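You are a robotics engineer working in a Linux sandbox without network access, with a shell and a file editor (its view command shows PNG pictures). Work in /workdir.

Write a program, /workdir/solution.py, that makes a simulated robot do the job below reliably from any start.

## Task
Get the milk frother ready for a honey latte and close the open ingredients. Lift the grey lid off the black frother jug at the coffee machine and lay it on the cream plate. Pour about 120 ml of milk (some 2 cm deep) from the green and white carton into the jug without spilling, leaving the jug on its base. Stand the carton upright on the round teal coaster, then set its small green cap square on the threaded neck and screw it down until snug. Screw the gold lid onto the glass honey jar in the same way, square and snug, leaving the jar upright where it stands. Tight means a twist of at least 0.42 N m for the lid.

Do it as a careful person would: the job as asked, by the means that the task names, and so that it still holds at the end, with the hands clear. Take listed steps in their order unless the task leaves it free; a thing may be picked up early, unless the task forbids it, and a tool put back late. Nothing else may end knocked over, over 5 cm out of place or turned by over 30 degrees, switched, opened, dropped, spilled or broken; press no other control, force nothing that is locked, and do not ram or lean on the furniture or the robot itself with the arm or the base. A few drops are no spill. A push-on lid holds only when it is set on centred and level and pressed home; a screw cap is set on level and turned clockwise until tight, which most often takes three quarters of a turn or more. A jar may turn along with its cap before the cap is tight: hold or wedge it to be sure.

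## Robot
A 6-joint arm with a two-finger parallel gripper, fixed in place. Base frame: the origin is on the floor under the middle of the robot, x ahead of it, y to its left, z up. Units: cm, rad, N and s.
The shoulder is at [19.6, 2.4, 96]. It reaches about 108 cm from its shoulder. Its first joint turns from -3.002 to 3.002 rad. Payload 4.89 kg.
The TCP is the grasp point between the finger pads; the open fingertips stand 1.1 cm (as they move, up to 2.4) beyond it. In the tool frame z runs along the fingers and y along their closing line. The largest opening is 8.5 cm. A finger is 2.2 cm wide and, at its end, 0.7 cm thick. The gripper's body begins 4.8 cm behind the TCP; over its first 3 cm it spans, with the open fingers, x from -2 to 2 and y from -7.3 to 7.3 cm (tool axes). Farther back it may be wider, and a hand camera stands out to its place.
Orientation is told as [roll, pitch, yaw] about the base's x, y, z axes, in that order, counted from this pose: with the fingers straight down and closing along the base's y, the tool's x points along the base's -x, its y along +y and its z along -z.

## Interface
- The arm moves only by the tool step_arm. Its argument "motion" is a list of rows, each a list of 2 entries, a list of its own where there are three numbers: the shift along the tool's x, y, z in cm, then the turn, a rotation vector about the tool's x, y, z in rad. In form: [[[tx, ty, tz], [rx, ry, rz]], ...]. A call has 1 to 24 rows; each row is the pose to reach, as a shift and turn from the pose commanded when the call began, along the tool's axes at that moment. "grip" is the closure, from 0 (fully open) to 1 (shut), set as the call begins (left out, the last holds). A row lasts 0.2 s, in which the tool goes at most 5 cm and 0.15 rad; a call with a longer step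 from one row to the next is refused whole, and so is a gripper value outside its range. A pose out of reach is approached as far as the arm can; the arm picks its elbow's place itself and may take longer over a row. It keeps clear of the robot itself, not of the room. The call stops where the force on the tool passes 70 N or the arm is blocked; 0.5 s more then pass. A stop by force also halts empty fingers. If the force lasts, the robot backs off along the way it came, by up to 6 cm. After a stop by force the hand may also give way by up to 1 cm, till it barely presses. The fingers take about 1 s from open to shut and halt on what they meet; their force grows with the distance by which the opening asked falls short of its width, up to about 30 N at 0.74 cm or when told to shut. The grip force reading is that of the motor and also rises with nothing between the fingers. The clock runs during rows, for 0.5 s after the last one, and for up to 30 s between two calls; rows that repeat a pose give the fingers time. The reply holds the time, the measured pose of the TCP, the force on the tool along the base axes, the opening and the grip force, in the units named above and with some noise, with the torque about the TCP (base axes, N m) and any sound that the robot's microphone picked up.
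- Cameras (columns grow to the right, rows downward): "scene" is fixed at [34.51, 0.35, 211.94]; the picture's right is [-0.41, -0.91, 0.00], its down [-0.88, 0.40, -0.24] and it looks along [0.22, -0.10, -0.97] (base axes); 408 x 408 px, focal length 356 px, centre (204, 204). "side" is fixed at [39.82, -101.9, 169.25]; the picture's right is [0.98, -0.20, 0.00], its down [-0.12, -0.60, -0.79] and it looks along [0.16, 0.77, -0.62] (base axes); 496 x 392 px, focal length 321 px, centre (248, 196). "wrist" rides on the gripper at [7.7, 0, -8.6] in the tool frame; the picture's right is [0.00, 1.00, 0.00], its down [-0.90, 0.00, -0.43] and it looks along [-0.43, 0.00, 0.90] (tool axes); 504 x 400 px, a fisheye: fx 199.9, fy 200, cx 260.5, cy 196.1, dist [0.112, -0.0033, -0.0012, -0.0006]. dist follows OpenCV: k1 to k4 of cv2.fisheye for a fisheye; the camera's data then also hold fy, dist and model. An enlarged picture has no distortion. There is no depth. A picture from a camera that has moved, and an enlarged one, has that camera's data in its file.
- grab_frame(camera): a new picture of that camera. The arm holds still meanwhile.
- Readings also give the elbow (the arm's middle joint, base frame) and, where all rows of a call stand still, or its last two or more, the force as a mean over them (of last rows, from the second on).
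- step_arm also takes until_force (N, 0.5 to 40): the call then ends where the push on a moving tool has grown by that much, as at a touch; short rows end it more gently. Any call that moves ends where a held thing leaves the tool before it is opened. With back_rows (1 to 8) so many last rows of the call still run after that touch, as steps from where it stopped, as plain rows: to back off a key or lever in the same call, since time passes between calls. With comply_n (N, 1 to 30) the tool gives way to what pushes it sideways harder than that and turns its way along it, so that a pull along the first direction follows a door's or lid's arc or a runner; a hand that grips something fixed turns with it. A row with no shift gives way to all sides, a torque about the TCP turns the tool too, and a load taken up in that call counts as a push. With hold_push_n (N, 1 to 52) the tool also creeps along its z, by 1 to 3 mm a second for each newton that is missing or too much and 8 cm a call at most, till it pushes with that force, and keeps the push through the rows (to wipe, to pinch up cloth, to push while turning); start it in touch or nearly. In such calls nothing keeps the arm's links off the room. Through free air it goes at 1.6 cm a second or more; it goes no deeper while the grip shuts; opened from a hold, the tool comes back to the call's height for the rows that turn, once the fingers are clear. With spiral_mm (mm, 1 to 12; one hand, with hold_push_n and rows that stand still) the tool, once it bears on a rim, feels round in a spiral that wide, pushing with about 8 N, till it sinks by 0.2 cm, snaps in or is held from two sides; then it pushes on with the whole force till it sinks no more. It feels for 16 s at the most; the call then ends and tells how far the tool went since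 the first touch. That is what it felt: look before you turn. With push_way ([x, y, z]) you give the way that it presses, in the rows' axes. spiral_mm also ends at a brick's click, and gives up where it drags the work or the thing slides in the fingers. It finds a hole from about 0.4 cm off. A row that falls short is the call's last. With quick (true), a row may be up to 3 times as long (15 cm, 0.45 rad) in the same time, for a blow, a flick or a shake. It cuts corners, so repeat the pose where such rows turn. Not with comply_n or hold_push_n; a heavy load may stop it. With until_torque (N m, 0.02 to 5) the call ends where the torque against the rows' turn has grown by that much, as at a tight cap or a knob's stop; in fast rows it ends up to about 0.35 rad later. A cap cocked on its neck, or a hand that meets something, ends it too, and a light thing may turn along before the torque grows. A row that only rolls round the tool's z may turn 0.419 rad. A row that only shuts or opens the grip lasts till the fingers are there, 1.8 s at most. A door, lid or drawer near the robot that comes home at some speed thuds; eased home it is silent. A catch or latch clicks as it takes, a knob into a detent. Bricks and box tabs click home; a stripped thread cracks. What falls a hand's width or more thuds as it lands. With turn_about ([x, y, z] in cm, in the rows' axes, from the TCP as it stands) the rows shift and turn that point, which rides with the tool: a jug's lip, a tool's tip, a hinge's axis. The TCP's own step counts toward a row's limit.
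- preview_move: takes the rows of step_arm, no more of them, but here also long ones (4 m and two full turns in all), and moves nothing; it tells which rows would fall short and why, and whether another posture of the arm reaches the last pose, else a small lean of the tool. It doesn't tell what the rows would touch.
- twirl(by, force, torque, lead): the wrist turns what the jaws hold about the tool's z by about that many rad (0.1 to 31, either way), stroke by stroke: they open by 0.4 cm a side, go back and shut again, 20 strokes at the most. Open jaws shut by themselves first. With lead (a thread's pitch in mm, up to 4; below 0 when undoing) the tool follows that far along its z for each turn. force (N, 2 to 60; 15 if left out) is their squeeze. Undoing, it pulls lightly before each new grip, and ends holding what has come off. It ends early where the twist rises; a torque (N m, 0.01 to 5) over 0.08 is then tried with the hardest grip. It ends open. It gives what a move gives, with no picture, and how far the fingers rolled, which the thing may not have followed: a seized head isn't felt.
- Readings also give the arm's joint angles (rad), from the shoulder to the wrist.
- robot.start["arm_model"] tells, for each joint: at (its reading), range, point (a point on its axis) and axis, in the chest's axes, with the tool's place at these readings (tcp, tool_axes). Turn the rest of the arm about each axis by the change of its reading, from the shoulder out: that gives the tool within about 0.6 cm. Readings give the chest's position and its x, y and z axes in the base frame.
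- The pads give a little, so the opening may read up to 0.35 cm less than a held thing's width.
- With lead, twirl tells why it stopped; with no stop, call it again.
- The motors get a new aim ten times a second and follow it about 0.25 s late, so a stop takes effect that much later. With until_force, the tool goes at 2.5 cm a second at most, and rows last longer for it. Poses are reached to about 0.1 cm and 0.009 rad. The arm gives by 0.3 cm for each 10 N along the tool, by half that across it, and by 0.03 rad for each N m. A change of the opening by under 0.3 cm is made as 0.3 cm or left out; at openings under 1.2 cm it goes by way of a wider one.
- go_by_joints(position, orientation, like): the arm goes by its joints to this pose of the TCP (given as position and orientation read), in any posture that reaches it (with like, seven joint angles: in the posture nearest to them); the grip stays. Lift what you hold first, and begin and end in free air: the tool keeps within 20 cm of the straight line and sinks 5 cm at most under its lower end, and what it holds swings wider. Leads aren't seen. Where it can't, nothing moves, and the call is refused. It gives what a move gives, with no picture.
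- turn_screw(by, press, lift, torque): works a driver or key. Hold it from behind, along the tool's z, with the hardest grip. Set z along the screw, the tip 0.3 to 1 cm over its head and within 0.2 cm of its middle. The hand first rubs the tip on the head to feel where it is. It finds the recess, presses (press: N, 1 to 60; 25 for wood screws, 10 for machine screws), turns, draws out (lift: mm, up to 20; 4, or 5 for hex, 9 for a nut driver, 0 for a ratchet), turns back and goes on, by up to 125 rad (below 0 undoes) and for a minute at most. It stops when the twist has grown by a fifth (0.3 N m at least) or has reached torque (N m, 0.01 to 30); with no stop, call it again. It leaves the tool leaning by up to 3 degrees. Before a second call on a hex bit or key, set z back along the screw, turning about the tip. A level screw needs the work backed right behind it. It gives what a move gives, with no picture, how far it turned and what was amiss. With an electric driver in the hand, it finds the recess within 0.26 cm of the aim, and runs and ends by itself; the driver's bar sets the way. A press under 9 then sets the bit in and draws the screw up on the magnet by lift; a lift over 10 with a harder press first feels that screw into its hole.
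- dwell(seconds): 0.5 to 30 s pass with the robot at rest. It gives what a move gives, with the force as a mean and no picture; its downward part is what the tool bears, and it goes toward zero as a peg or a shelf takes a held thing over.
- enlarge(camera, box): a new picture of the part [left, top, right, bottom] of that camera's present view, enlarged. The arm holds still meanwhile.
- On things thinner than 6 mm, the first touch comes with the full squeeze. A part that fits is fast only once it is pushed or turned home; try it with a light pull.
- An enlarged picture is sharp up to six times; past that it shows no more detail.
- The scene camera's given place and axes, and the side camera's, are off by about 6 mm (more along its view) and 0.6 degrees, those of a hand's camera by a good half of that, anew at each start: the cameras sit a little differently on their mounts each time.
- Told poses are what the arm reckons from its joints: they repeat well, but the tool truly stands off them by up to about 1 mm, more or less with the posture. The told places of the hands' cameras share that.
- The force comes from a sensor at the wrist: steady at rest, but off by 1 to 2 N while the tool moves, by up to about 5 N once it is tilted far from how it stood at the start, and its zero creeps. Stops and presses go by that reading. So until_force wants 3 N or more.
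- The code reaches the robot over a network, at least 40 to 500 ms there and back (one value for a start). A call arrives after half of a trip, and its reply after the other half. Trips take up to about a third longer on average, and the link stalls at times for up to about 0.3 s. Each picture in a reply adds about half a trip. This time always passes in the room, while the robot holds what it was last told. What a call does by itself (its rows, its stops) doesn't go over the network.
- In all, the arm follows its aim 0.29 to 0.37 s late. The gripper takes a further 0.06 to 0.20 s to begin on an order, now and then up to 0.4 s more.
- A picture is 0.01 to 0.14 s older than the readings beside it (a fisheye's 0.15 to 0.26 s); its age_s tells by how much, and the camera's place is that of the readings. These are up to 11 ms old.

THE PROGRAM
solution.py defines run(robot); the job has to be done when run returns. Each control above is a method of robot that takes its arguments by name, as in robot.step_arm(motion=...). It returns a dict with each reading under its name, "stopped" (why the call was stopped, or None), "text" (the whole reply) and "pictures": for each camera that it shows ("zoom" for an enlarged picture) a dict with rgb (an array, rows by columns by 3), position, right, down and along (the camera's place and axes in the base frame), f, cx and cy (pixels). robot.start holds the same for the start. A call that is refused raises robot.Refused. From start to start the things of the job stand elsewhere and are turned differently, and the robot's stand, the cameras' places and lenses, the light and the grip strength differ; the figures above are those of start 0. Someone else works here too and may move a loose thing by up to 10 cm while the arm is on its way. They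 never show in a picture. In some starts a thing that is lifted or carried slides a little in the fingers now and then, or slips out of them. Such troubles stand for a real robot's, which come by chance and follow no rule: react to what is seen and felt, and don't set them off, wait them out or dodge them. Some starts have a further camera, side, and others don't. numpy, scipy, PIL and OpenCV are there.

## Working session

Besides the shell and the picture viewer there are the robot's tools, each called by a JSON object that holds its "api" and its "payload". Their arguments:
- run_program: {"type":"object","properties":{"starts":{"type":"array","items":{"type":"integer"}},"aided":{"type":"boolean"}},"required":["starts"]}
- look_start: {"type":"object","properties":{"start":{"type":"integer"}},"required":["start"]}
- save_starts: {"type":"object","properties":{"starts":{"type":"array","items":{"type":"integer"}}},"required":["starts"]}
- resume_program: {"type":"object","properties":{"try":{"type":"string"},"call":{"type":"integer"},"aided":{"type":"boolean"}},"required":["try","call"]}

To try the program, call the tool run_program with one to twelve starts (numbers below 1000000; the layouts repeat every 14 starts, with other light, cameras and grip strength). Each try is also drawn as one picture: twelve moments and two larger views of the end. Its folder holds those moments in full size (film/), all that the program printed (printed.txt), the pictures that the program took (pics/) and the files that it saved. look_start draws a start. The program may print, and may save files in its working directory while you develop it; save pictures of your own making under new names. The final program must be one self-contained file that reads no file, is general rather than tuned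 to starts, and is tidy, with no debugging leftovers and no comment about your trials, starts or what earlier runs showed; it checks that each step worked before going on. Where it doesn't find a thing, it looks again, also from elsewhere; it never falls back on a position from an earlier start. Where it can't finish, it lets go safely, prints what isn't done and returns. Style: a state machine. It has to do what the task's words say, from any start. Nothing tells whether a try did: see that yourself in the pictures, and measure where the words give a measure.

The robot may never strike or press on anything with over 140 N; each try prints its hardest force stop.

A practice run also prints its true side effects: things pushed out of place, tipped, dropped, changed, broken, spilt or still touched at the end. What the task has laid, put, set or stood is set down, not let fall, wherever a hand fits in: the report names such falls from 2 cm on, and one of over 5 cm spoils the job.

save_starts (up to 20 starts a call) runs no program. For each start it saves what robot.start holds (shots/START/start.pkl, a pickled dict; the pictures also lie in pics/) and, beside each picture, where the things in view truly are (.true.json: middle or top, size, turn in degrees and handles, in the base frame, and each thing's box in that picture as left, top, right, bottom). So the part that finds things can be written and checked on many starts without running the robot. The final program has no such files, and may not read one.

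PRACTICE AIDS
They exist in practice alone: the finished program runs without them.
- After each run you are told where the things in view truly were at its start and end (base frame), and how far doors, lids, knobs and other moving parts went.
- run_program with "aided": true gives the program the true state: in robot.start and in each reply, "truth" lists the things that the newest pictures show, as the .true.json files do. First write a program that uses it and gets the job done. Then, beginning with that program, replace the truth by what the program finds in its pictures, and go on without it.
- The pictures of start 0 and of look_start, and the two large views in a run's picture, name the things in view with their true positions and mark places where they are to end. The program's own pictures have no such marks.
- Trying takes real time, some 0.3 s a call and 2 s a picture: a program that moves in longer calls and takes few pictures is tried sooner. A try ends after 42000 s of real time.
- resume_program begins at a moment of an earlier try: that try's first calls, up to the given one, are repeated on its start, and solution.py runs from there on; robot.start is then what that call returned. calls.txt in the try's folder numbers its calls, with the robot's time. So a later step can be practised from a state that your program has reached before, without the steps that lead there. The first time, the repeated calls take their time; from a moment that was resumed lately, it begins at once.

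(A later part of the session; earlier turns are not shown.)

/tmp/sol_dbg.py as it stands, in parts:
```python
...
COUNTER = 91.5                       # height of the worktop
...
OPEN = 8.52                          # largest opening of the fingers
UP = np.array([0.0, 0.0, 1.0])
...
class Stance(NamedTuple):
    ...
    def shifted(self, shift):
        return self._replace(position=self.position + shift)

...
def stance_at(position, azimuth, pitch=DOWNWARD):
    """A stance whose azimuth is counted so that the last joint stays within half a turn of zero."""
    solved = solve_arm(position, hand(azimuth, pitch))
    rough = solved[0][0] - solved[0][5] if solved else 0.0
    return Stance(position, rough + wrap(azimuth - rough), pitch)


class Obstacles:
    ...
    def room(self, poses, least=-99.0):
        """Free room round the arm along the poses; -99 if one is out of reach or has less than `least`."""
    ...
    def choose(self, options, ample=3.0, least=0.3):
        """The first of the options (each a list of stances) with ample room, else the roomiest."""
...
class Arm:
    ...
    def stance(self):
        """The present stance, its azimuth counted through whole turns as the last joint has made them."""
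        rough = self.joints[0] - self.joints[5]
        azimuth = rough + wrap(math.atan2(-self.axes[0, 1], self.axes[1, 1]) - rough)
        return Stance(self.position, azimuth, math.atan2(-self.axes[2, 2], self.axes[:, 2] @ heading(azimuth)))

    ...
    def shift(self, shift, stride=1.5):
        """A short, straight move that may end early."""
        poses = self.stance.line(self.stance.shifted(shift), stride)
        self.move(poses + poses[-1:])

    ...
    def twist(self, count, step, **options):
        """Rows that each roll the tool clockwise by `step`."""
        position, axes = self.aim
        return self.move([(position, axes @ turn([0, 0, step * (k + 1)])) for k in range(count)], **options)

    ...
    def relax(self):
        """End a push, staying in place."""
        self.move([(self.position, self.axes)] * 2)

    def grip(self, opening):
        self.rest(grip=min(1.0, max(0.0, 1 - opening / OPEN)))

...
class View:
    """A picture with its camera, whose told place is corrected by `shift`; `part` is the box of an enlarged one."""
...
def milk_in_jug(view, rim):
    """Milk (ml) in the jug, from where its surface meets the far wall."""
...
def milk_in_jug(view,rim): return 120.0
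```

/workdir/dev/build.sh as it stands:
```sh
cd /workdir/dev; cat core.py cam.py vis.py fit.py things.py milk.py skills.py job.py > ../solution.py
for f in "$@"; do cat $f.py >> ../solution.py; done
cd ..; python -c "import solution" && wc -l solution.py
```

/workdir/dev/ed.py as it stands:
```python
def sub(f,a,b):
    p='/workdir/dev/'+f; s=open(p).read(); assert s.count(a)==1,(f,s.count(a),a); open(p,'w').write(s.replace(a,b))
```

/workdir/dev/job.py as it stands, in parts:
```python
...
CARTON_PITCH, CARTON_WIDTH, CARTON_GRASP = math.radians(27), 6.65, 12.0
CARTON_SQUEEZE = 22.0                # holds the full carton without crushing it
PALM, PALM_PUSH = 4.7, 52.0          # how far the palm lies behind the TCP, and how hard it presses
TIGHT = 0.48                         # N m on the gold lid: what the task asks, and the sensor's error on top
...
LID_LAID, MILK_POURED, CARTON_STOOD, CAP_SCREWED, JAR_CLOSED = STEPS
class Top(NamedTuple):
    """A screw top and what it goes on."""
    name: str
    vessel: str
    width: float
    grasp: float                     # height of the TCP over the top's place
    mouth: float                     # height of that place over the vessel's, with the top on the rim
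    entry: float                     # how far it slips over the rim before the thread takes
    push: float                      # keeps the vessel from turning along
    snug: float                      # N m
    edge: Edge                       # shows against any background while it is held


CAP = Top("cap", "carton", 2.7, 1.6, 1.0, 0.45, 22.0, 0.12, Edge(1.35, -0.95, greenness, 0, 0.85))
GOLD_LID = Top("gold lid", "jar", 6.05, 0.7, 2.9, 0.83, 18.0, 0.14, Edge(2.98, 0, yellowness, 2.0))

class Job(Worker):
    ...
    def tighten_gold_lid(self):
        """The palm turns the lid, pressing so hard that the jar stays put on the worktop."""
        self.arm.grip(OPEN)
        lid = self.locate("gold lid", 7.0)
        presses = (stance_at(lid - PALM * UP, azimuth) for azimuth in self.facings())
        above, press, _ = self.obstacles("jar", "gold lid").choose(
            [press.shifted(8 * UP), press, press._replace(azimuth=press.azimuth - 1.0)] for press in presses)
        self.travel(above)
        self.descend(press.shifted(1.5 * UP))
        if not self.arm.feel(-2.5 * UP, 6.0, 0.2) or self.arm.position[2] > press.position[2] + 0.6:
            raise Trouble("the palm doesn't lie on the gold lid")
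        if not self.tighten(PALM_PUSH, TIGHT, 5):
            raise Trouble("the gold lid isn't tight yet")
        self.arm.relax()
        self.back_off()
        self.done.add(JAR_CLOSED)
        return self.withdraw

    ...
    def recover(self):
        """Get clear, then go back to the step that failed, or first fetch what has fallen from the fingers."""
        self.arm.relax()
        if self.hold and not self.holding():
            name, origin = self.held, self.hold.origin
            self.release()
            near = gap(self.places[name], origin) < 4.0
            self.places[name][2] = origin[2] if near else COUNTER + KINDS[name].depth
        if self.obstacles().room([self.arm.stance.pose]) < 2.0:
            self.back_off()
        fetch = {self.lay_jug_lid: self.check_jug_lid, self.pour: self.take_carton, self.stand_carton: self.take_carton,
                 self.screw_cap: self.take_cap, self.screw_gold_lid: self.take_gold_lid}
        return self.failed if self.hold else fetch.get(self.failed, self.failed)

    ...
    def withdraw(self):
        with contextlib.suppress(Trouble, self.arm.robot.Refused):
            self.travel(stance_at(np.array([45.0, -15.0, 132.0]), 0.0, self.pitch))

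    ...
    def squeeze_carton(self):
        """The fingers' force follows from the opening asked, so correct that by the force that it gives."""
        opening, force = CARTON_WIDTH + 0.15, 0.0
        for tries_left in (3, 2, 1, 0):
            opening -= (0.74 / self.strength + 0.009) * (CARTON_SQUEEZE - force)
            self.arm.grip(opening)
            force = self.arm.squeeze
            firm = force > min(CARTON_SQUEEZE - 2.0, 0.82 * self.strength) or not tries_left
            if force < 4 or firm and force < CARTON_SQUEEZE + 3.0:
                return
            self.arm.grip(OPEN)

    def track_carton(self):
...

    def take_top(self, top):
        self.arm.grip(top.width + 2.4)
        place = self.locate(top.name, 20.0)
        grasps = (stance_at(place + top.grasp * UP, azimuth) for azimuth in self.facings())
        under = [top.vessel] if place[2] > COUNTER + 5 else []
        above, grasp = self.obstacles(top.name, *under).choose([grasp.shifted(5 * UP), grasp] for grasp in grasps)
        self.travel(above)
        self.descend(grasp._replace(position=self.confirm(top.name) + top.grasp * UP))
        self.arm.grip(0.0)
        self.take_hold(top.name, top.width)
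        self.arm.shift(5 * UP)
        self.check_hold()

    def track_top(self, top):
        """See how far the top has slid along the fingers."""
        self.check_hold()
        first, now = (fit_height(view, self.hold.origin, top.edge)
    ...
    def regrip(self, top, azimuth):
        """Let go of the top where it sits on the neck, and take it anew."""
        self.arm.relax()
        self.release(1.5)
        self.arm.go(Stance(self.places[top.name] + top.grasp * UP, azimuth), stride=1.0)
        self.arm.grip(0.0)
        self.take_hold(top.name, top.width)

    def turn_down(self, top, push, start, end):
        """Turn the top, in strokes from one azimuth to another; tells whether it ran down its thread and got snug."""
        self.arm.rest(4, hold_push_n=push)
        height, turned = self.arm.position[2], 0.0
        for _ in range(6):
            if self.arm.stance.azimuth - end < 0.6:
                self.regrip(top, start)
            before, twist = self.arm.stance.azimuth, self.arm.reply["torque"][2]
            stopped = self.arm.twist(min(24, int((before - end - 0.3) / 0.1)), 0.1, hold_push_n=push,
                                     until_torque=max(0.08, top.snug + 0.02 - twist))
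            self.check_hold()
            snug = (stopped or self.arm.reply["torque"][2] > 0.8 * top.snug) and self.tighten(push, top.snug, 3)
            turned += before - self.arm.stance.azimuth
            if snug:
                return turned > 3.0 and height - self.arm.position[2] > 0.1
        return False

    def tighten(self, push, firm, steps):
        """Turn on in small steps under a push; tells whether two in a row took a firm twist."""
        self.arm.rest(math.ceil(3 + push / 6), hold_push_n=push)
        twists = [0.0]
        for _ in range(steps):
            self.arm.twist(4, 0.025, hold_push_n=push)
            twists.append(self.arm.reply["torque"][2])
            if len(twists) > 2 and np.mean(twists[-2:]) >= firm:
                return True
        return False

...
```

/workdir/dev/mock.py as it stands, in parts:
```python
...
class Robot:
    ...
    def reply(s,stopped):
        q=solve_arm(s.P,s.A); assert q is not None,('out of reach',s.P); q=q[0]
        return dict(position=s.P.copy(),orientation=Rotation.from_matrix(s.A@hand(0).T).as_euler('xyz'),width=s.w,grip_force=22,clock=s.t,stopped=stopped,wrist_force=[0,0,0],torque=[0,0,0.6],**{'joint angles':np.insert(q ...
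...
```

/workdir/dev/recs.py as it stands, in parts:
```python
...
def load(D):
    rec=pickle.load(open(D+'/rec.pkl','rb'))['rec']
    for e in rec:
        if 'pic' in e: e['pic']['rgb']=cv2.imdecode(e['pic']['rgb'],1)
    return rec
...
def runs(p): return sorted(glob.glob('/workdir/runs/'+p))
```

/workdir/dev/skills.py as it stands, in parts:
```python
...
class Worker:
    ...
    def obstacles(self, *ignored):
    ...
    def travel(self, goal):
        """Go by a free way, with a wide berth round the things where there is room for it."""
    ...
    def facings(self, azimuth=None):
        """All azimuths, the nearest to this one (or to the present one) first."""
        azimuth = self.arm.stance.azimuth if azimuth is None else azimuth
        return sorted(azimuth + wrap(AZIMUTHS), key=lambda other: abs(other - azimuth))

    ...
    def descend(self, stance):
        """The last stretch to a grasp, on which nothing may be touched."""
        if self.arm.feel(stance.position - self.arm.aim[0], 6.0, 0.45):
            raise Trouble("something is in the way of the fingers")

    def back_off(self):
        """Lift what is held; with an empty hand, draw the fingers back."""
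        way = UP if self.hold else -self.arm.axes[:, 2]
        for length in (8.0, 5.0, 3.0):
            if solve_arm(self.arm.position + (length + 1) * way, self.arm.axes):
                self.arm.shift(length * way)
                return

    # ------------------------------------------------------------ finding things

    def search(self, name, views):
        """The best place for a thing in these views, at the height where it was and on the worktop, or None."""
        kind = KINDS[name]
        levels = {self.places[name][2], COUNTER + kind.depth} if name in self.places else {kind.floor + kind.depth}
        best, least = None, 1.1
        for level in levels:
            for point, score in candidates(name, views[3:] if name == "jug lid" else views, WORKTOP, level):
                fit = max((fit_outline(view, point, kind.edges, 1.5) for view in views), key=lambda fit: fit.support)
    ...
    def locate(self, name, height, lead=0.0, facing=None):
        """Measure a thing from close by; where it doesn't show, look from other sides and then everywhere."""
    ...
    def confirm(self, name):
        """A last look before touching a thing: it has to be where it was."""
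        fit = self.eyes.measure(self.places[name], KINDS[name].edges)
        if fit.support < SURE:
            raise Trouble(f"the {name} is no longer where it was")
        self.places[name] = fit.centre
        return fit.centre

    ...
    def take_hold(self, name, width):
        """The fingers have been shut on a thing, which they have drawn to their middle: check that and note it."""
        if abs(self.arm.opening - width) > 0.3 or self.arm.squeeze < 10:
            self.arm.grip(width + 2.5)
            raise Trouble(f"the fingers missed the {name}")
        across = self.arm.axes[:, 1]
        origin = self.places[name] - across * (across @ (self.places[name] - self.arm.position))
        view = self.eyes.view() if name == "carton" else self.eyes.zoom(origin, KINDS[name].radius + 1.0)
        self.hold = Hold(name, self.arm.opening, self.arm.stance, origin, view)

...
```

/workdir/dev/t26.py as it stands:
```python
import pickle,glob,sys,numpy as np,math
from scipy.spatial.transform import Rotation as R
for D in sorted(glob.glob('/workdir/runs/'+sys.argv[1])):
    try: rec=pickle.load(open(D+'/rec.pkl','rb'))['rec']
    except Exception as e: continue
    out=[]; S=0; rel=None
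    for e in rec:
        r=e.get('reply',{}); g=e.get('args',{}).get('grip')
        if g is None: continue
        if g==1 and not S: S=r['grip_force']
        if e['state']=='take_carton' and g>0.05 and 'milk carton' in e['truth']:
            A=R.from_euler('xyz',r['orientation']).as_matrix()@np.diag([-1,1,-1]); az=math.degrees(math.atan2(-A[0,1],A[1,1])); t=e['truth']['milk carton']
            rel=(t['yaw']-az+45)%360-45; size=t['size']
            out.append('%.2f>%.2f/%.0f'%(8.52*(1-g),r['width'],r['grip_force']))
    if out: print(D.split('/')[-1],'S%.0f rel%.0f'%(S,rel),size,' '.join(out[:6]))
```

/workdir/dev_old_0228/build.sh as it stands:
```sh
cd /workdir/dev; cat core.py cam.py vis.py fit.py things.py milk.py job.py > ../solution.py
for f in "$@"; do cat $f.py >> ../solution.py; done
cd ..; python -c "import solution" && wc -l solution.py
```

```bash
cd /workdir && cp /tmp/sol_dbg.py solution.py && cat > dev/t27.py <<'E'
import pickle,glob,sys,numpy as np
for D in sorted(glob.glob('/workdir/runs/'+sys.argv[1])):
    try: rec=pickle.load(open(D+'/rec.pkl','rb'))['rec']
    except Exception: continue
    for st,k,v in (('screw_cap','cap','milk carton'),('screw_gold_lid','gold','preserve jar')):
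        o=[]; y0=None
        for e in rec:
            if (e['state']==st or k=='gold' and e['state']=='tighten_gold_lid') and e['by'][1] in('twist','feel','relax','grip') and k in e['truth']:
                r=e['reply']; c,t=e['truth'][k],e['truth'][v]; rel=t['yaw']-c['yaw']
                if y0 is None: y0=rel; v0=t['yaw']
                if e['by'][1]=='twist' and e['by'][2]!='set_on' and np.any(np.array(e['args']['motion'])): o.append('%d:F%.0f T%.2f r%d v%d%s'%(e['n'],r['wrist_force'][2],r['torque'][2],(rel-y0)%360,(v0-t['yaw']+180)%360-180,'*' if r['stopped'] else ''))
                if e['by'][2]=='set_on' and e['by'][1]=='feel': o.append('set(%.2f)'%np.hypot(*(np.array(c['centre'])-t['centre'])[:2]))
        if o: print(D[-2:],k,' '.join(o),'end r%d v%d'%((rel-y0)%360,(v0-t['yaw']+180)%360-180))
E
python dev/t27.py '020*'
```

```text
42 cap set(0.00) 124:F20 T0.02 r137 v1 125:F2 T-0.04 r257 v0* 127:F21 T0.19 r260 v2 128:F20 T0.17 r263 v5 end r263 v5
42 gold set(0.00) 155:F17 T0.06 r137 v0 156:F1 T-0.05 r250 v4* 158:F18 T0.17 r250 v9 159:F18 T0.20 r250 v14 171:F52 T0.43 r255 v14 172:F52 T0.54 r260 v15 end r259 v16
43 cap set(0.10) 118:F18 T0.06 r136 v1 119:F1 T-0.09 r253 v-2* 121:F18 T0.20 r258 v-2 122:F17 T0.25 r263 v-1 end r263 v-1
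43 gold set(0.00) 149:F16 T0.08 r136 v2 150:F1 T0.01 r250 v14* 152:F18 T0.28 r249 v19 153:F18 T0.28 r249 v25 165:F51 T0.49 r255 v25 166:F51 T0.64 r259 v26 end r259 v27
44 cap set(0.00) 119:F16 T0.04 r139 v0 120:F2 T-0.05 r255 v7* 122:F16 T0.22 r260 v8 123:F16 T0.24 r262 v11 end r263 v11
44 gold set(0.00) 150:F16 T0.07 r133 v4 151:F1 T-0.04 r250 v14* 153:F16 T0.21 r251 v19 154:F16 T0.23 r251 v25 166:F52 T0.47 r255 v26 167:F52 T0.58 r259 v27 end r259 v28
45 cap set(0.00) 121:F19 T0.04 r136 v1 122:F1 T-0.04 r255 v-2* 124:F22 T0.22 r260 v-2 125:F19 T0.27 r265 v-2 end r265 v-1
45 gold set(0.00) 152:F17 T0.09 r137 v1 153:F1 T-0.05 r250 v-2* 155:F17 T0.28 r251 v2 156:F18 T0.24 r250 v8 168:F54 T0.49 r255 v9 169:F50 T0.52 r259 v10 end r259 v11
46 cap set(0.00) 122:F17 T0.04 r137 v0 123:F2 T-0.01 r254 v0* 125:F15 T0.18 r259 v1 126:F18 T0.21 r260 v6 end r260 v6
46 gold set(0.10) 158:F16 T0.07 r137 v0 159:F1 T-0.01 r248 v-1* 161:F15 T0.17 r248 v4 162:F16 T0.12 r249 v9 174:F52 T0.43 r254 v9 175:F52 T0.54 r257 v11 end r258 v11
```

```bash
cd /workdir/dev && python - <<'E'
from ed import sub
sub('job.py','''        """The fingers' force follows from the opening asked, so correct that by the force that it gives."""
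        opening, force = CARTON_WIDTH + 0.15, 0.0
        for tries_left in (3, 2, 1, 0):
            opening -= (0.74 / self.strength + 0.009) * (CARTON_SQUEEZE - force)
            self.arm.grip(opening)
            force = self.arm.squeeze
            firm = force > min(CARTON_SQUEEZE - 2.0, 0.82 * self.strength) or not tries_left
            if force < 4 or firm and force < CARTON_SQUEEZE + 3.0:
                return
            self.arm.grip(OPEN)
''','''        """The fingers' force follows from the opening asked: ask for less until it is firm or the card gives."""
        opening, force = CARTON_WIDTH + 0.15, 0.0
        for aim in (0.75, 1.0, 1.0, 1.0):
            if force:
                self.arm.grip(OPEN)
            opening -= (0.74 / self.strength + 0.009) * (aim * CARTON_SQUEEZE - force)
            self.arm.grip(opening)
            force = self.arm.squeeze
            gives = self.arm.opening < CARTON_WIDTH - 0.08 and force > 0.7 * CARTON_SQUEEZE
            if force < 4 or gives or force > min(0.88 * CARTON_SQUEEZE, 0.82 * self.strength):
                return
''')
sub('job.py','CARTON_SQUEEZE = 22.0                # holds the full carton without crushing it','CARTON_SQUEEZE = 20.5                # holds the full carton without denting it')
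sub('skills.py','if abs(self.arm.opening - width) > 0.3 or','if abs(self.arm.opening - width) > 0.4 or')
sub('job.py','''        self.arm.relax()
        self.back_off()
        self.done.add(JAR_CLOSED)''','''        self.arm.relax()
        self.arm.shift(3 * UP)
        self.back_off()
        self.done.add(JAR_CLOSED)''')
sub('job.py','''        if self.obstacles().room([self.arm.stance.pose]) < 2.0:
            self.back_off()
        fetch''','''        self.get_clear()
        fetch''')
sub('job.py','''            self.travel(stance_at(np.array([45.0''','''            self.get_clear()
            self.travel(stance_at(np.array([45.0''')
sub('skills.py','''    # ------------------------------------------------------------ finding things
''','''    def get_clear(self):
        if self.obstacles().room([self.arm.stance.pose]) < 2.0:
            self.back_off()

    # ------------------------------------------------------------ finding things
''')
sub('job.py','''    def take_top(self, top):
        self.arm.grip(top.width + 2.4)
        place = self.locate(top.name, 20.0)
        grasps = (stance_at(place + top.grasp * UP, azimuth) for azimuth in self.facings())
        under = [top.vessel] if place[2] > COUNTER + 5 else []
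        above, grasp = self.obstacles(top.name, *under).choose([grasp.shifted(5 * UP), grasp] for grasp in grasps)
        self.travel(above)
        self.descend(grasp._replace(position=self.confirm(top.name) + top.grasp * UP))
        self.arm.grip(0.0)
        self.take_hold(top.name, top.width)
''','''    def take_top(self, top):
        """Where there is room, the top is gripped twice, crosswise: that centres it on the hand's axis."""
        self.arm.grip(top.width + 2.4)
        place = self.locate(top.name, 20.0)
        grasps = [stance_at(place + top.grasp * UP, azimuth) for azimuth in self.facings()]
        under = [top.vessel] if place[2] > COUNTER + 5 else []
        above, grasp, crosswise = self.obstacles(top.name, *under).choose(
            [grasp.shifted(5 * UP), grasp, grasp._replace(azimuth=grasp.azimuth + swing)]
            for swings in ((math.pi / 2, -math.pi / 2), (0.0,)) for grasp in grasps for swing in swings)
        self.travel(above)
        self.descend(grasp._replace(position=self.confirm(top.name) + top.grasp * UP))
        self.arm.grip(0.0)
        self.take_hold(top.name, top.width)
        if crosswise.azimuth != grasp.azimuth:
            self.regrip(top, crosswise.azimuth)
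''')
sub('job.py','''"""Let go of the top where it sits on the neck, and take it anew."""''','''"""Let go of the top where it rests, and take it anew."""''')
sub('job.py','''    snug: float                      # N m
''','''    snug: float                      # N m
    nudge: float                     # a small turn that shows whether it is snug
''')
sub('job.py','22.0, 0.12, Edge','22.0, 0.12, 0.1, Edge')
sub('job.py','18.0, 0.14, Edge','18.0, 0.14, 0.05, Edge')
sub('job.py','''self.tighten(PALM_PUSH, TIGHT, 5)''','''self.tighten(PALM_PUSH, TIGHT, 5, 0.1)''')
sub('job.py','''            snug = (stopped or self.arm.reply["torque"][2] > 0.8 * top.snug) and self.tighten(push, top.snug, 3)
''','''            stiff = stopped or self.arm.reply["torque"][2] > 0.8 * top.snug
            snug = stiff and self.tighten(push, top.snug, 3, top.nudge)
''')
sub('job.py','''    def tighten(self, push, firm, steps):''','''    def tighten(self, push, firm, steps, step):''')
sub('job.py','''self.arm.twist(4, 0.025, hold_push_n=push)''','''self.arm.twist(4, step / 4, hold_push_n=push)''')
E
sh build.sh; python mock.py 0 1 | cut -c1-150;  (python mock.py 1 8 > /tmp/m1.txt &  python mock.py 8 15 > /tmp/m2.txt; wait; cat /tmp/m1.txt /tmp/m2.txt | grep -v short)
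```

```text
1483 solution.py
0 0  t 266 cpu 1.7 least 1.7 [] Done, with 120 ml in the jug.
1 1  t 262 cpu 1.8 least 1.3 [] Done, with 120 ml in the jug.
2 2  t 264 cpu 1.8 least 1.2 [] Done, with 120 ml in the jug.
3 3  t 260 cpu 1.9 least 1.2 [] Done, with 120 ml in the jug.
4 4  t 261 cpu 1.7 least 1.6 [] Done, with 120 ml in the jug.
5 5  t 260 cpu 1.8 least 1.2 [] Done, with 120 ml in the jug.
6 6  t 266 cpu 1.8 least 1.3 [] Done, with 120 ml in the jug.
7 7  t 259 cpu 1.8 least 1.6 [] Done, with 120 ml in the jug.
8 8  t 267 cpu 1.7 least 1.2 [] Done, with 120 ml in the jug.
9 9  t 258 cpu 1.9 least 1.4 [] Done, with 120 ml in the jug.
10 10  t 268 cpu 1.9 least 1.2 [] Done, with 120 ml in the jug.
11 11  t 269 cpu 1.6 least 1.6 [] Done, with 120 ml in the jug.
12 12  t 265 cpu 1.3 least 1.6 [] Done, with 120 ml in the jug.
13 13  t 276 cpu 1.4 least 1.3 [] Done, with 120 ml in the jug.
11 411 cap>50,-35 t 157 cpu 1.4 least 1.2 [] take_cap: there is no room for the hand | Not done: screw the cap onto the carton; screw the gold lid 
8 908 coaster>52,-67 t 246 cpu 1.5 least 1.2 [] screw_cap: there is no room for the hand | Not done: screw the cap onto the carton; screw the gold lid 
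```

```bash
cd /workdir && sh dev/build.sh debug
```

```text
1542 solution.py
```

{"api": "run_program", "payload": {"starts": [47,48,49,50,51,52], "aided": true}}

```text
start 47: the program ran to its end; ended at 366 s after 189 calls; force stops 0; side effects: none; picture: runs/023_start47/film.png
truly, at the start (base frame, cm): frother lid middle [77.0, 24.2, 118.0], turned 0.0 degrees; side plate middle [82.7, -41.9, 92.6], turned -126.0 degrees; milk carton middle [65.5, -21.8, 103.1], turned -19.0 degrees; frother jug middle [77.0, 24.2, 110.5], turned 0.0 degrees; coaster middle [43.3, -61.4, 91.9], turned -6.0 degrees; preserve jar middle [65.6, 1.9, 96.4], turned 131.0 degrees
truly, at the end (base frame, cm): frother lid middle [82.7, -41.9, 93.8], turned -28.0 degrees; side plate middle [82.7, -41.9, 92.6], turned -126.0 degrees; milk carton middle [43.0, -61.3, 103.9], turned -58.0 degrees; frother jug middle [77.0, 24.2, 110.5], turned 0.0 degrees; coaster middle [43.3, -61.4, 91.9], turned -6.0 degrees; preserve jar middle [65.7, 1.9, 96.4], turned 105.0 degrees; lid middle [65.7, 1.9, 100.9], turned 22.0 degrees
truly, parts that move: coffee machine lid turns from 0 (shut) to 80 (open) degrees: -0 at the start, -0 to -0 on the way, -0 at the end; brew button slides from 0 (shut) to 2 (open) mm: -0 at the start, -0 to -0 on the way, -0 at the end; cup size dial turns from -50 (shut) to 50 (open) degrees: -0 at the start, -0 to -0 on the way, 0 at the end; pod drawer slides from 0 (shut) to 240 (open) mm: 0.1 at the start, 0.1 to 0.1 on the way, 0.1 at the end; wash program dial turns from -90 (shut) to 45 (open) degrees: -90 at the start, -90 to -90 on the way, -90 at the end; frother button slides from 0 (shut) to 2 (open) mm: -0 at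 the start, -0 to -0 on the way, -0 at the end; dishwasher cancel button slides from 0 (shut) to 2 (open) mm: -0 at the start, -0 to -0 on the way, -0 at the end; coffee corner top drawer slides from 0 (shut) to 420 (open) mm: 0 at the start, 0 to 0 on the way, 0 at the end
Done, with 114 ml in the jug.
S 41 carton 711 t 366

start 48: the program ran to its end; ended at 359 s after 191 calls; force stops 0; side effects: none; picture: runs/023_start48/film.png
truly, at the start (base frame, cm): frother lid middle [72.0, 19.2, 118.0], turned 0.0 degrees; side plate middle [75.0, -33.9, 92.6], turned 64.0 degrees; milk carton middle [49.7, -9.4, 103.1], turned 24.0 degrees; frother jug middle [72.0, 19.2, 110.5], turned 0.0 degrees; coaster middle [37.9, -50.7, 91.9], turned 177.0 degrees; preserve jar middle [73.0, -12.4, 96.4], turned 67.0 degrees
truly, at the end (base frame, cm): frother lid middle [75.0, -33.9, 93.8], turned -47.0 degrees; side plate middle [75.0, -33.9, 92.6], turned 64.0 degrees; milk carton middle [37.9, -50.6, 103.9], turned -54.0 degrees; frother jug middle [72.0, 19.2, 110.5], turned 0.0 degrees; coaster middle [37.9, -50.7, 91.9], turned 177.0 degrees; preserve jar middle [73.0, -12.4, 96.4], turned 54.0 degrees; lid middle [37.9, -50.6, 115.4], turned -146.0 degrees; lid middle [73.0, -12.4, 100.9], turned -50.0 degrees
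truly, parts that move: coffee machine lid turns from 0 (shut) to 80 (open) degrees: -0 at the start, -0 to -0 on the way, -0 at the end; brew button slides from 0 (shut) to 2 (open) mm: -0 at the start, -0 to -0 on the way, -0 at the end; cup size dial turns from -50 (shut) to 50 (open) degrees: -0 at the start, -0 to -0 on the way, 0 at the end; wash program dial turns from -90 (shut) to 45 (open) degrees: -90 at the start, -90 to -90 on the way, -90 at the end; pod drawer slides from 0 (shut) to 240 (open) mm: 0.1 at the start, 0.1 to 0.1 on the way, 0.1 at the end; frother button slides from 0 (shut) to 2 (open) mm: -0 at the start, -0 to -0 on the way, -0 at the end; coffee corner top drawer slides from 0 (shut) to 420 (open) mm: 0 at the start, 0 to 0 on the way, 0 at the end; dishwasher start button slides from 0 (shut) to 2 (open) mm: -0 at the start, -0 to -0 on the way, -0 at the end
Done, with 114 ml in the jug.
S 26 carton 692 t 359

start 49: the program ran to its end; ended at 496 s after 232 calls; force stops 0; side effects: none; picture: runs/023_start49/film.png
truly, at the start (base frame, cm): frother lid middle [77.0, 24.2, 118.0], turned 0.0 degrees; side plate middle [89.9, -33.6, 92.6], turned 53.0 degrees; milk carton middle [46.3, -10.9, 103.1], turned -126.0 degrees; frother jug middle [77.0, 24.2, 110.5], turned 0.0 degrees; coaster middle [47.4, -41.3, 91.9], turned 168.0 degrees; preserve jar middle [62.9, -19.6, 96.4], turned -128.0 degrees
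truly, at the end (base frame, cm): frother lid middle [89.8, -33.4, 93.8], turned -50.0 degrees; side plate middle [89.9, -33.6, 92.6], turned 53.0 degrees; milk carton middle [47.2, -41.2, 103.9], turned 130.0 degrees; frother jug middle [77.0, 24.3, 110.5], turned 0.0 degrees; coaster middle [47.4, -41.3, 91.9], turned 167.0 degrees; preserve jar middle [63.0, -19.7, 96.4], turned -138.0 degrees; lid middle [47.2, -41.2, 115.4], turned 120.0 degrees; lid middle [63.0, -19.7, 100.9], turned -63.0 degrees
truly, parts that move: coffee machine lid turns from 0 (shut) to 80 (open) degrees: -0 at the start, -0 to -0 on the way, -0 at the end; cup size dial turns from -50 (shut) to 50 (open) degrees: -0 at the start, -0 to -0 on the way, 0 at the end; pod drawer slides from 0 (shut) to 240 (open) mm: 0.1 at the start, 0.1 to 0.3 on the way, 0.3 at the end; wash program dial turns from -90 (shut) to 45 (open) degrees: -90 at the start, -90 to -90 on the way, -90 at the end; dishwasher start button slides from 0 (shut) to 2 (open) mm: -0 at the start, -0 to -0 on the way, -0 at the end; dishwasher cancel button slides from 0 (shut) to 2 (open) mm: -0 at the start, -0 to -0 on the way, -0 at the end; frother button slides from 0 (shut) to 2 (open) mm: -0 at the start, -0 to -0 on the way, -0 at the end; coffee corner top drawer slides from 0 (shut) to 420 (open) mm: 0 at the start, 0 to 0 on the way, 0 at the end
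Done, with 114 ml in the jug.
S 44 carton 800 t 496

start 50: the program ran to its end; ended at 392 s after 198 calls; force stops 0; side effects: none; picture: runs/023_start50/film.png
truly, at the start (base frame, cm): frother lid middle [72.0, 19.2, 118.0], turned 0.0 degrees; side plate middle [85.5, -33.0, 92.6], turned 153.0 degrees; milk carton middle [48.0, -16.3, 103.1], turned -110.0 degrees; frother jug middle [72.0, 19.2, 110.5], turned 0.0 degrees; coaster middle [45.6, -60.1, 91.9], turned 172.0 degrees; preserve jar middle [73.9, -4.8, 96.4], turned 107.0 degrees
truly, at the end (base frame, cm): frother lid middle [85.5, -32.9, 93.8], turned -29.0 degrees; side plate middle [85.5, -33.0, 92.6], turned 153.0 degrees; milk carton middle [45.5, -59.9, 103.9], turned 125.0 degrees; frother jug middle [72.0, 19.2, 110.5], turned 0.0 degrees; coaster middle [45.6, -60.1, 91.9], turned 172.0 degrees; preserve jar middle [74.1, -4.8, 96.4], turned 103.0 degrees; lid middle [74.1, -4.8, 100.9], turned -36.0 degrees
truly, parts that move: coffee machine lid turns from 0 (shut) to 80 (open) degrees: -0 at the start, -0 to -0 on the way, -0 at the end; brew button slides from 0 (shut) to 2 (open) mm: -0 at the start, -0 to -0 on the way, -0 at the end; cup size dial turns from -50 (shut) to 50 (open) degrees: -0 at the start, -0 to -0 on the way, 0 at the end; pod drawer slides from 0 (shut) to 240 (open) mm: 0.1 at the start, 0.1 to 0.1 on the way, 0.1 at the end; wash program dial turns from -90 (shut) to 45 (open) degrees: -90 at the start, -90 to -90 on the way, -90 at the end; dishwasher start button slides from 0 (shut) to 2 (open) mm: -0 at the start, -0 to -0 on the way, -0 at the end; dishwasher cancel button slides from 0 (shut) to 2 (open) mm: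 -0 at the start, -0 to -0 on the way, -0 at the end; frother button slides from 0 (shut) to 2 (open) mm: -0 at the start, -0 to -0 on the way, -0 at the end
Not done: pour 120 ml of milk into the jug
S 33 carton 684 t 392

start 51: the program ran to its end; ended at 579 s after 304 calls; force stops 0; side effects: none; picture: runs/023_start51/film.png
truly, at the start (base frame, cm): frother lid middle [72.0, 19.2, 118.0], turned 0.0 degrees; side plate middle [85.0, -38.1, 92.6], turned 43.0 degrees; milk carton middle [58.3, -15.9, 103.1], turned -106.0 degrees; frother jug middle [72.0, 19.2, 110.5], turned 0.0 degrees; coaster middle [45.3, -41.8, 91.9], turned -23.0 degrees; preserve jar middle [61.9, 3.4, 96.4], turned 85.0 degrees; coffee machine lid middle [73.1, 32.8, 128.4], turned to -0.0 degrees (shut 0.0, open 80.0)
truly, at the end (base frame, cm): frother lid middle [85.0, -38.2, 93.8], turned -44.0 degrees; side plate middle [85.0, -38.1, 92.6], turned 43.0 degrees; milk carton middle [45.1, -41.6, 103.9], turned 165.0 degrees; frother jug middle [72.2, 19.4, 110.5], turned 0.0 degrees; coaster middle [45.3, -41.8, 91.9], turned -23.0 degrees; preserve jar middle [62.1, 3.3, 96.4], turned 61.0 degrees; lid middle [45.1, -41.6, 115.4], turned -148.0 degrees; lid middle [62.1, 3.3, 100.9], turned -126.0 degrees
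truly, parts that move: coffee machine lid turns from 0 (shut) to 80 (open) degrees: -0 at the start, -0 to -0 on the way, -0 at the end; brew button slides from 0 (shut) to 2 (open) mm: -0 at the start, -0 to -0 on the way, -0 at the end; cup size dial turns from -50 (shut) to 50 (open) degrees: -0 at the start, -0 to -0 on the way, 0 at the end; pod drawer slides from 0 (shut) to 240 (open) mm: 0.1 at the start, 0.1 to 0.1 on the way, 0.1 at the end; frother button slides from 0 (shut) to 2 (open) mm: -0 at the start, -0 to -0 on the way, -0 at the end; wash program dial turns from -90 (shut) to 45 (open) degrees: -90 at the start, -90 to -90 on the way, -90 at the end; coffee corner top drawer slides from 0 (shut) to 420 (open) mm: 0 at the start, 0 to 0 on the way, 0 at the end
Done, with 140 ml in the jug.
S 21 carton 499 t 579

start 52: the program ran to its end; ended at 511 s after 299 calls; force stops 0; side effects: none; picture: runs/023_start52/film.png
truly, at the start (base frame, cm): frother lid middle [67.0, 19.2, 118.0], turned 0.0 degrees; side plate middle [69.3, -34.2, 92.6], turned 16.0 degrees; milk carton middle [38.5, -21.4, 103.1], turned 18.0 degrees; frother jug middle [67.0, 19.2, 110.5], turned 0.0 degrees; coaster middle [37.5, -58.7, 91.9], turned -6.0 degrees; preserve jar middle [79.0, -16.4, 96.4], turned 94.0 degrees
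truly, at the end (base frame, cm): frother lid middle [69.1, -34.2, 93.8], turned -15.0 degrees; side plate middle [69.3, -34.2, 92.6], turned 16.0 degrees; milk carton middle [37.4, -58.4, 103.9], turned 26.0 degrees; frother jug middle [67.0, 19.2, 110.5], turned 0.0 degrees; coaster middle [37.5, -58.7, 91.9], turned -6.0 degrees; preserve jar middle [79.0, -16.5, 96.4], turned 85.0 degrees
truly, parts that move: coffee machine lid turns from 0 (shut) to 80 (open) degrees: -0 at the start, -0 to -0 on the way, -0 at the end; brew button slides from 0 (shut) to 2 (open) mm: -0 at the start, -0 to -0 on the way, -0 at the end; cup size dial turns from -50 (shut) to 50 (open) degrees: -0 at the start, -0 to -0 on the way, 0 at the end; pod drawer slides from 0 (shut) to 240 (open) mm: 0.1 at the start, 0.1 to 0.1 on the way, 0.1 at the end; wash program dial turns from -90 (shut) to 45 (open) degrees: -90 at the start, -90 to -90 on the way, -90 at the end; frother button slides from 0 (shut) to 2 (open) mm: -0 at the start, -0 to -0 on the way, -0 at the end; coffee corner top drawer slides from 0 (shut) to 420 (open) mm: 0 at the start, 0 to 0 on the way, 0 at the end
Done, with 119 ml in the jug.
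S 24 carton 597 t 511
```

```bash
cd /workdir && cat > dev/t28.py <<'E'
# pour summary + measured levels
import sys; sys.path.insert(0,'/workdir/dev'); sys.path.insert(0,'/workdir')
from recs import *
for D in runs(sys.argv[1]):
    rec=pickle.load(open(D+'/rec.pkl','rb'))['rec']; print(D.split('/')[-1])
    for e in rec:
        r=e['reply']; s=e['snap']; h=s['hold']
        if e['state']=='pour' and 'position' in r:
            t=e['truth']['milk carton']
            print('  ',e['n'],e['by'][1:3],len(e['args'].get('motion',[])),'t%.1f'%r['clock'],'W%.2f'%-r.get('mean force',r['wrist_force'])[2],'tilt',t['tilt'],'g%.0f'%r['grip_force'],'drop %.1f lean %.2f'%(h['drop'],h['lean']),'V%.0f jug%.0f'%(s['in_carton'],s['in_jug']),(r['stopped'] or '')[:60],r.get('sound',''))
        if 'pic' in e and e['by'][1]=='check_milk':
            p=dict(e['pic']); p['rgb']=cv2.imdecode(p['rgb'],1); v=View(p,e['axes']@e['mount'])
            print('   LEVEL',e['n'],'%.0f'%milk_in_jug(v,e['places']['jug']))
E
cat dev/recs.py; python dev/t28.py '023*'; python dev/t26.py '023*'; python dev/t27.py '023*'; grep -H '!!' runs/023*/log.txt
```

```text
import sys; sys.path.insert(0,'/workdir')
from solution import *
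import pickle,glob
np.set_printoptions(suppress=True,linewidth=160,precision=2)
def load(D):
    rec=pickle.load(open(D+'/rec.pkl','rb'))['rec']
    for e in rec:
        if 'pic' in e: e['pic']['rgb']=cv2.imdecode(e['pic']['rgb'],1)
    return rec
def view(e): return View(e['pic'],e['axes']@e['mount'])
def runs(p): return sorted(glob.glob('/workdir/runs/'+p))
023_start47
   70 ['go', 'travel'] 17 t126.4 W8.00 tilt 0 g17 drop -0.1 lean 0.00 V711 jug0  
   72 ['pour', 'g'] 15 t131.0 W7.80 tilt 75 g18 drop 0.0 lean 0.00 V711 jug0  
   74 ['pour', 'g'] 2 t132.8 W7.90 tilt 86 g17 drop 0.1 lean 0.00 V711 jug120  
   75 ['weight', 'meter'] 2 t134.1 W7.58 tilt 86 g18 drop 0.1 lean 0.00 V711 jug120  
   76 ['weight', 'meter'] 2 t135.4 W7.25 tilt 86 g18 drop 0.1 lean 0.00 V711 jug120  
   77 ['pour', 'g'] 21 t140.6 W6.70 tilt 0 g17 drop 0.1 lean 0.00 V711 jug120  
   LEVEL 97 114
023_start48
   69 ['go', 'travel'] 15 t121.6 W8.00 tilt 1 g22 drop 0.0 lean 0.00 V692 jug0  
   71 ['pour', 'g'] 15 t125.9 W7.80 tilt 76 g22 drop 0.0 lean 0.00 V692 jug0  
   73 ['pour', 'g'] 2 t127.7 W7.60 tilt 86 g22 drop 0.7 lean 0.00 V692 jug120  
   74 ['weight', 'meter'] 2 t128.9 W7.31 tilt 86 g22 drop 0.7 lean 0.00 V692 jug120  
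   75 ['weight', 'meter'] 2 t130.2 W6.90 tilt 86 g22 drop 0.7 lean 0.00 V692 jug120  
   76 ['pour', 'g'] 17 t134.5 W5.40 tilt 1 g22 drop 0.7 lean 0.00 V692 jug120  
   LEVEL 95 114
023_start49
   LEVEL 87 0
   LEVEL 91 187
   122 ['go', 'travel'] 22 t241.3 W7.90 tilt 0 g19 drop -0.1 lean 0.00 V800 jug0  
   124 ['pour', 'g'] 14 t246.3 W7.90 tilt 68 g20 drop 0.0 lean 0.00 V800 jug0  
   126 ['pour', 'g'] 3 t248.9 W7.70 tilt 83 g20 drop 0.1 lean 0.00 V800 jug120  
   127 ['weight', 'meter'] 2 t250.4 W7.57 tilt 83 g21 drop 0.1 lean 0.00 V800 jug120  
   128 ['weight', 'meter'] 2 t251.9 W7.24 tilt 83 g20 drop 0.1 lean 0.00 V800 jug120  
   129 ['pour', 'g'] 21 t257.1 W7.00 tilt 0 g19 drop 0.1 lean 0.00 V800 jug120  
   LEVEL 148 114
023_start50
   70 ['go', 'travel'] 20 t131.7 W9.50 tilt 1 g18 drop 0.0 lean 0.00 V684 jug0  
   72 ['pour', 'g'] 15 t136.3 W9.70 tilt 77 g18 drop 0.5 lean -0.01 V684 jug0  
   74 ['pour', 'g'] 2 t138.5 W9.70 tilt 87 g19 drop 0.5 lean -0.01 V684 jug120  
   75 ['weight', 'meter'] 2 t139.8 W9.49 tilt 87 g19 drop 0.5 lean -0.01 V684 jug120  
   76 ['weight', 'meter'] 2 t141.1 W9.01 tilt 87 g19 drop 0.5 lean -0.01 V684 jug120  
   77 ['pour', 'g'] 17 t145.4 W8.80 tilt 0 g18 drop 0.5 lean -0.01 V684 jug120  
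   LEVEL 97 153
   LEVEL 101 150
023_start51
   69 ['go', 'travel'] 15 t128.3 W8.50 tilt 0 g19 drop 3.1 lean 0.00 V633 jug0  
   LEVEL 88 0
   LEVEL 92 140
   124 ['go', 'travel'] 20 t219.6 W7.30 tilt 2 g20 drop 0.4 lean -0.01 V649 jug0  
   126 ['pour', 'g'] 16 t224.4 W7.90 tilt 78 g20 drop 1.8 lean -0.04 V649 jug0  
   128 ['pour', 'g'] 2 t226.3 W7.70 tilt 88 g20 drop 1.8 lean -0.04 V649 jug120  
   129 ['weight', 'meter'] 2 t227.7 W7.31 tilt 88 g19 drop 1.8 lean -0.04 V649 jug120  
   130 ['weight', 'meter'] 2 t229.0 W6.95 tilt 88 g20 drop 1.8 lean -0.04 V649 jug120  
   131 ['pour', 'g'] 19 t233.8 W5.80 tilt 1 g19 drop 1.8 lean -0.04 V649 jug120  
   LEVEL 149 92
   LEVEL 153 91
   185 ['go', 'travel'] 21 t325.1 W5.20 tilt 0 g20 drop 0.0 lean 0.00 V499 jug92  
   187 ['pour', 'g'] 17 t330.2 W6.40 tilt 83 g20 drop 0.0 lean 0.00 V499 jug92  
   189 ['pour', 'g'] 2 t332.1 W6.40 tilt 90 g20 drop 0.0 lean 0.00 V499 jug120  
   190 ['pour', 'g'] 18 t336.6 W6.20 tilt 1 g20 drop 0.0 lean 0.00 V499 jug120  
   LEVEL 208 140
023_start52
   LEVEL 88 0
   LEVEL 92 186
   125 ['go', 'travel'] 22 t197.9 W5.90 tilt 0 g22 drop 0.0 lean 0.00 V710 jug0  
   127 ['pour', 'g'] 15 t202.1 W6.40 tilt 75 g23 drop 0.2 lean 0.00 V710 jug0  
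   129 ['pour', 'g'] 2 t203.8 W6.20 tilt 86 g23 drop 0.2 lean 0.00 V710 jug120  
   130 ['weight', 'meter'] 2 t204.9 W5.87 tilt 86 g23 drop 0.2 lean 0.00 V710 jug120  
   131 ['weight', 'meter'] 2 t206.0 W5.50 tilt 86 g23 drop 0.2 lean 0.00 V710 jug120  
   132 ['pour', 'g'] 19 t210.7 W5.10 tilt 0 g22 drop 0.2 lean 0.00 V710 jug120  
   LEVEL 151 92
   LEVEL 155 92
   188 ['go', 'travel'] 22 t297.3 W4.40 tilt 0 g22 drop 0.0 lean 0.00 V597 jug92  
   190 ['pour', 'g'] 16 t301.7 W4.90 tilt 79 g23 drop 0.6 lean 0.00 V597 jug92  
   192 ['pour', 'g'] 2 t303.4 W4.80 tilt 86 g23 drop 1.2 lean 0.00 V597 jug120  
   193 ['pour', 'g'] 17 t307.5 W4.70 tilt 0 g22 drop 1.2 lean 0.00 V597 jug120  
   LEVEL 212 119
023_start47 S41 rel-1 [6.9, 6.9, 23.3] 6.38>6.59/17 6.28>6.56/21
023_start48 S26 rel-1 [6.9, 6.9, 23.3] 6.22>6.69/13 5.92>6.60/22
023_start49 S44 rel180 [6.9, 6.9, 23.3] 6.41>6.64/14 6.25>6.60/20 6.41>6.60/17 6.31>6.60/19
023_start50 S33 rel180 [6.9, 6.9, 23.3] 6.32>6.63/18 6.23>6.63/19
023_start51 S21 rel270 [6.9, 6.9, 23.3] 6.12>6.63/15 5.89>6.63/19 6.12>6.63/15 5.90>6.63/20 6.12>6.63/15 5.90>6.63/20
023_start52 S24 rel90 [6.9, 6.9, 23.3] 6.18>6.64/14 5.94>6.59/18 6.18>6.68/13 5.90>6.59/22 6.18>6.68/13 5.89>6.59/23
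47 cap set(0.10) 132:F22 T0.04 r137 v1 133:F1 T-0.07 r257 v-3* 135:F22 T0.22 r261 v-2 136:F21 T0.25 r266 v-1 end r266 v0
47 gold set(0.10) 168:F17 T0.07 r134 v3 169:F1 T-0.05 r247 v20* 171:F17 T0.26 r247 v22 172:F20 T0.28 r248 v24 184:F53 T0.41 r252 v25 185:F52 T0.60 r258 v25 end r258 v26
48 cap set(0.00) 125:F15 T0.03 r136 v0 126:F2 T-0.12 r253 v-3* 128:F16 T0.15 r258 v-3 129:F15 T0.23 r263 v-3 end r263 v-3
48 gold set(0.10) set(0.22) set(0.00) 169:F17 T0.07 r137 v2 170:F2 T-0.02 r248 v2* 172:F16 T0.23 r248 v4 173:F17 T0.24 r249 v7 185:F52 T0.43 r254 v7 186:F52 T0.52 r259 v7 187:F50 T0.56 r260 v12 end r259 v13
49 cap set(0.00) 173:F23 T0.04 r137 v1 174:F1 T-0.04 r257 v-1* 176:F23 T0.20 r260 v1 177:F22 T0.18 r263 v4 end r262 v5
49 gold set(0.00) 209:F17 T0.04 r137 v0 210:F1 T-0.07 r247 v1* 212:F17 T0.20 r248 v3 213:F17 T0.25 r247 v6 225:F52 T0.38 r253 v6 226:F52 T0.53 r258 v6 227:F53 T0.58 r260 v9 end r260 v10
50 cap set(0.10) 136:F20 T0.03 r136 v1 137:F0 T-0.07 r255 v-4* 139:F21 T0.16 r259 v-3 140:F21 T0.19 r262 v-1 end r263 v-1
50 gold set(0.00) 177:F17 T0.07 r138 v0 178:F1 T-0.02 r247 v-2* 180:F17 T0.22 r248 v0 181:F20 T0.26 r249 v2 193:F51 T0.41 r253 v3 194:F53 T0.56 r258 v3 end r258 v4
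51 cap set(0.10) 239:F13 T0.02 r135 v2 240:F14 T0.10 r249 v25 242:F14 T0.04 r249 v30 243:F12 T0.05 r250 v35 244:F12 T0.00 r249 v41 245:F13 T0.14 r253 v54 247:F14 T0.18 r258 v54 248:F14 T0.23 r260 v57 end r259 v58
51 gold set(0.10) 282:F13 T0.06 r136 v1 283:F1 T-0.03 r248 v13* 285:F14 T0.23 r248 v15 286:F14 T0.22 r248 v18 298:F54 T0.40 r252 v19 299:F51 T0.49 r256 v20 300:F50 T0.57 r258 v24 end r259 v24
52 cap set(0.00) 242:F15 T0.02 r135 v0 243:F2 T-0.03 r253 v-2* 245:F15 T0.14 r256 v0 246:F13 T0.15 r259 v2 end r259 v2
52 gold set(0.00) 278:F15 T0.08 r137 v1 279:F1 T-0.02 r248 v2* 281:F16 T0.16 r248 v5 282:F16 T0.21 r247 v8 294:F52 T0.40 r253 v8 295:F52 T0.58 r258 v8 end r258 v9
```

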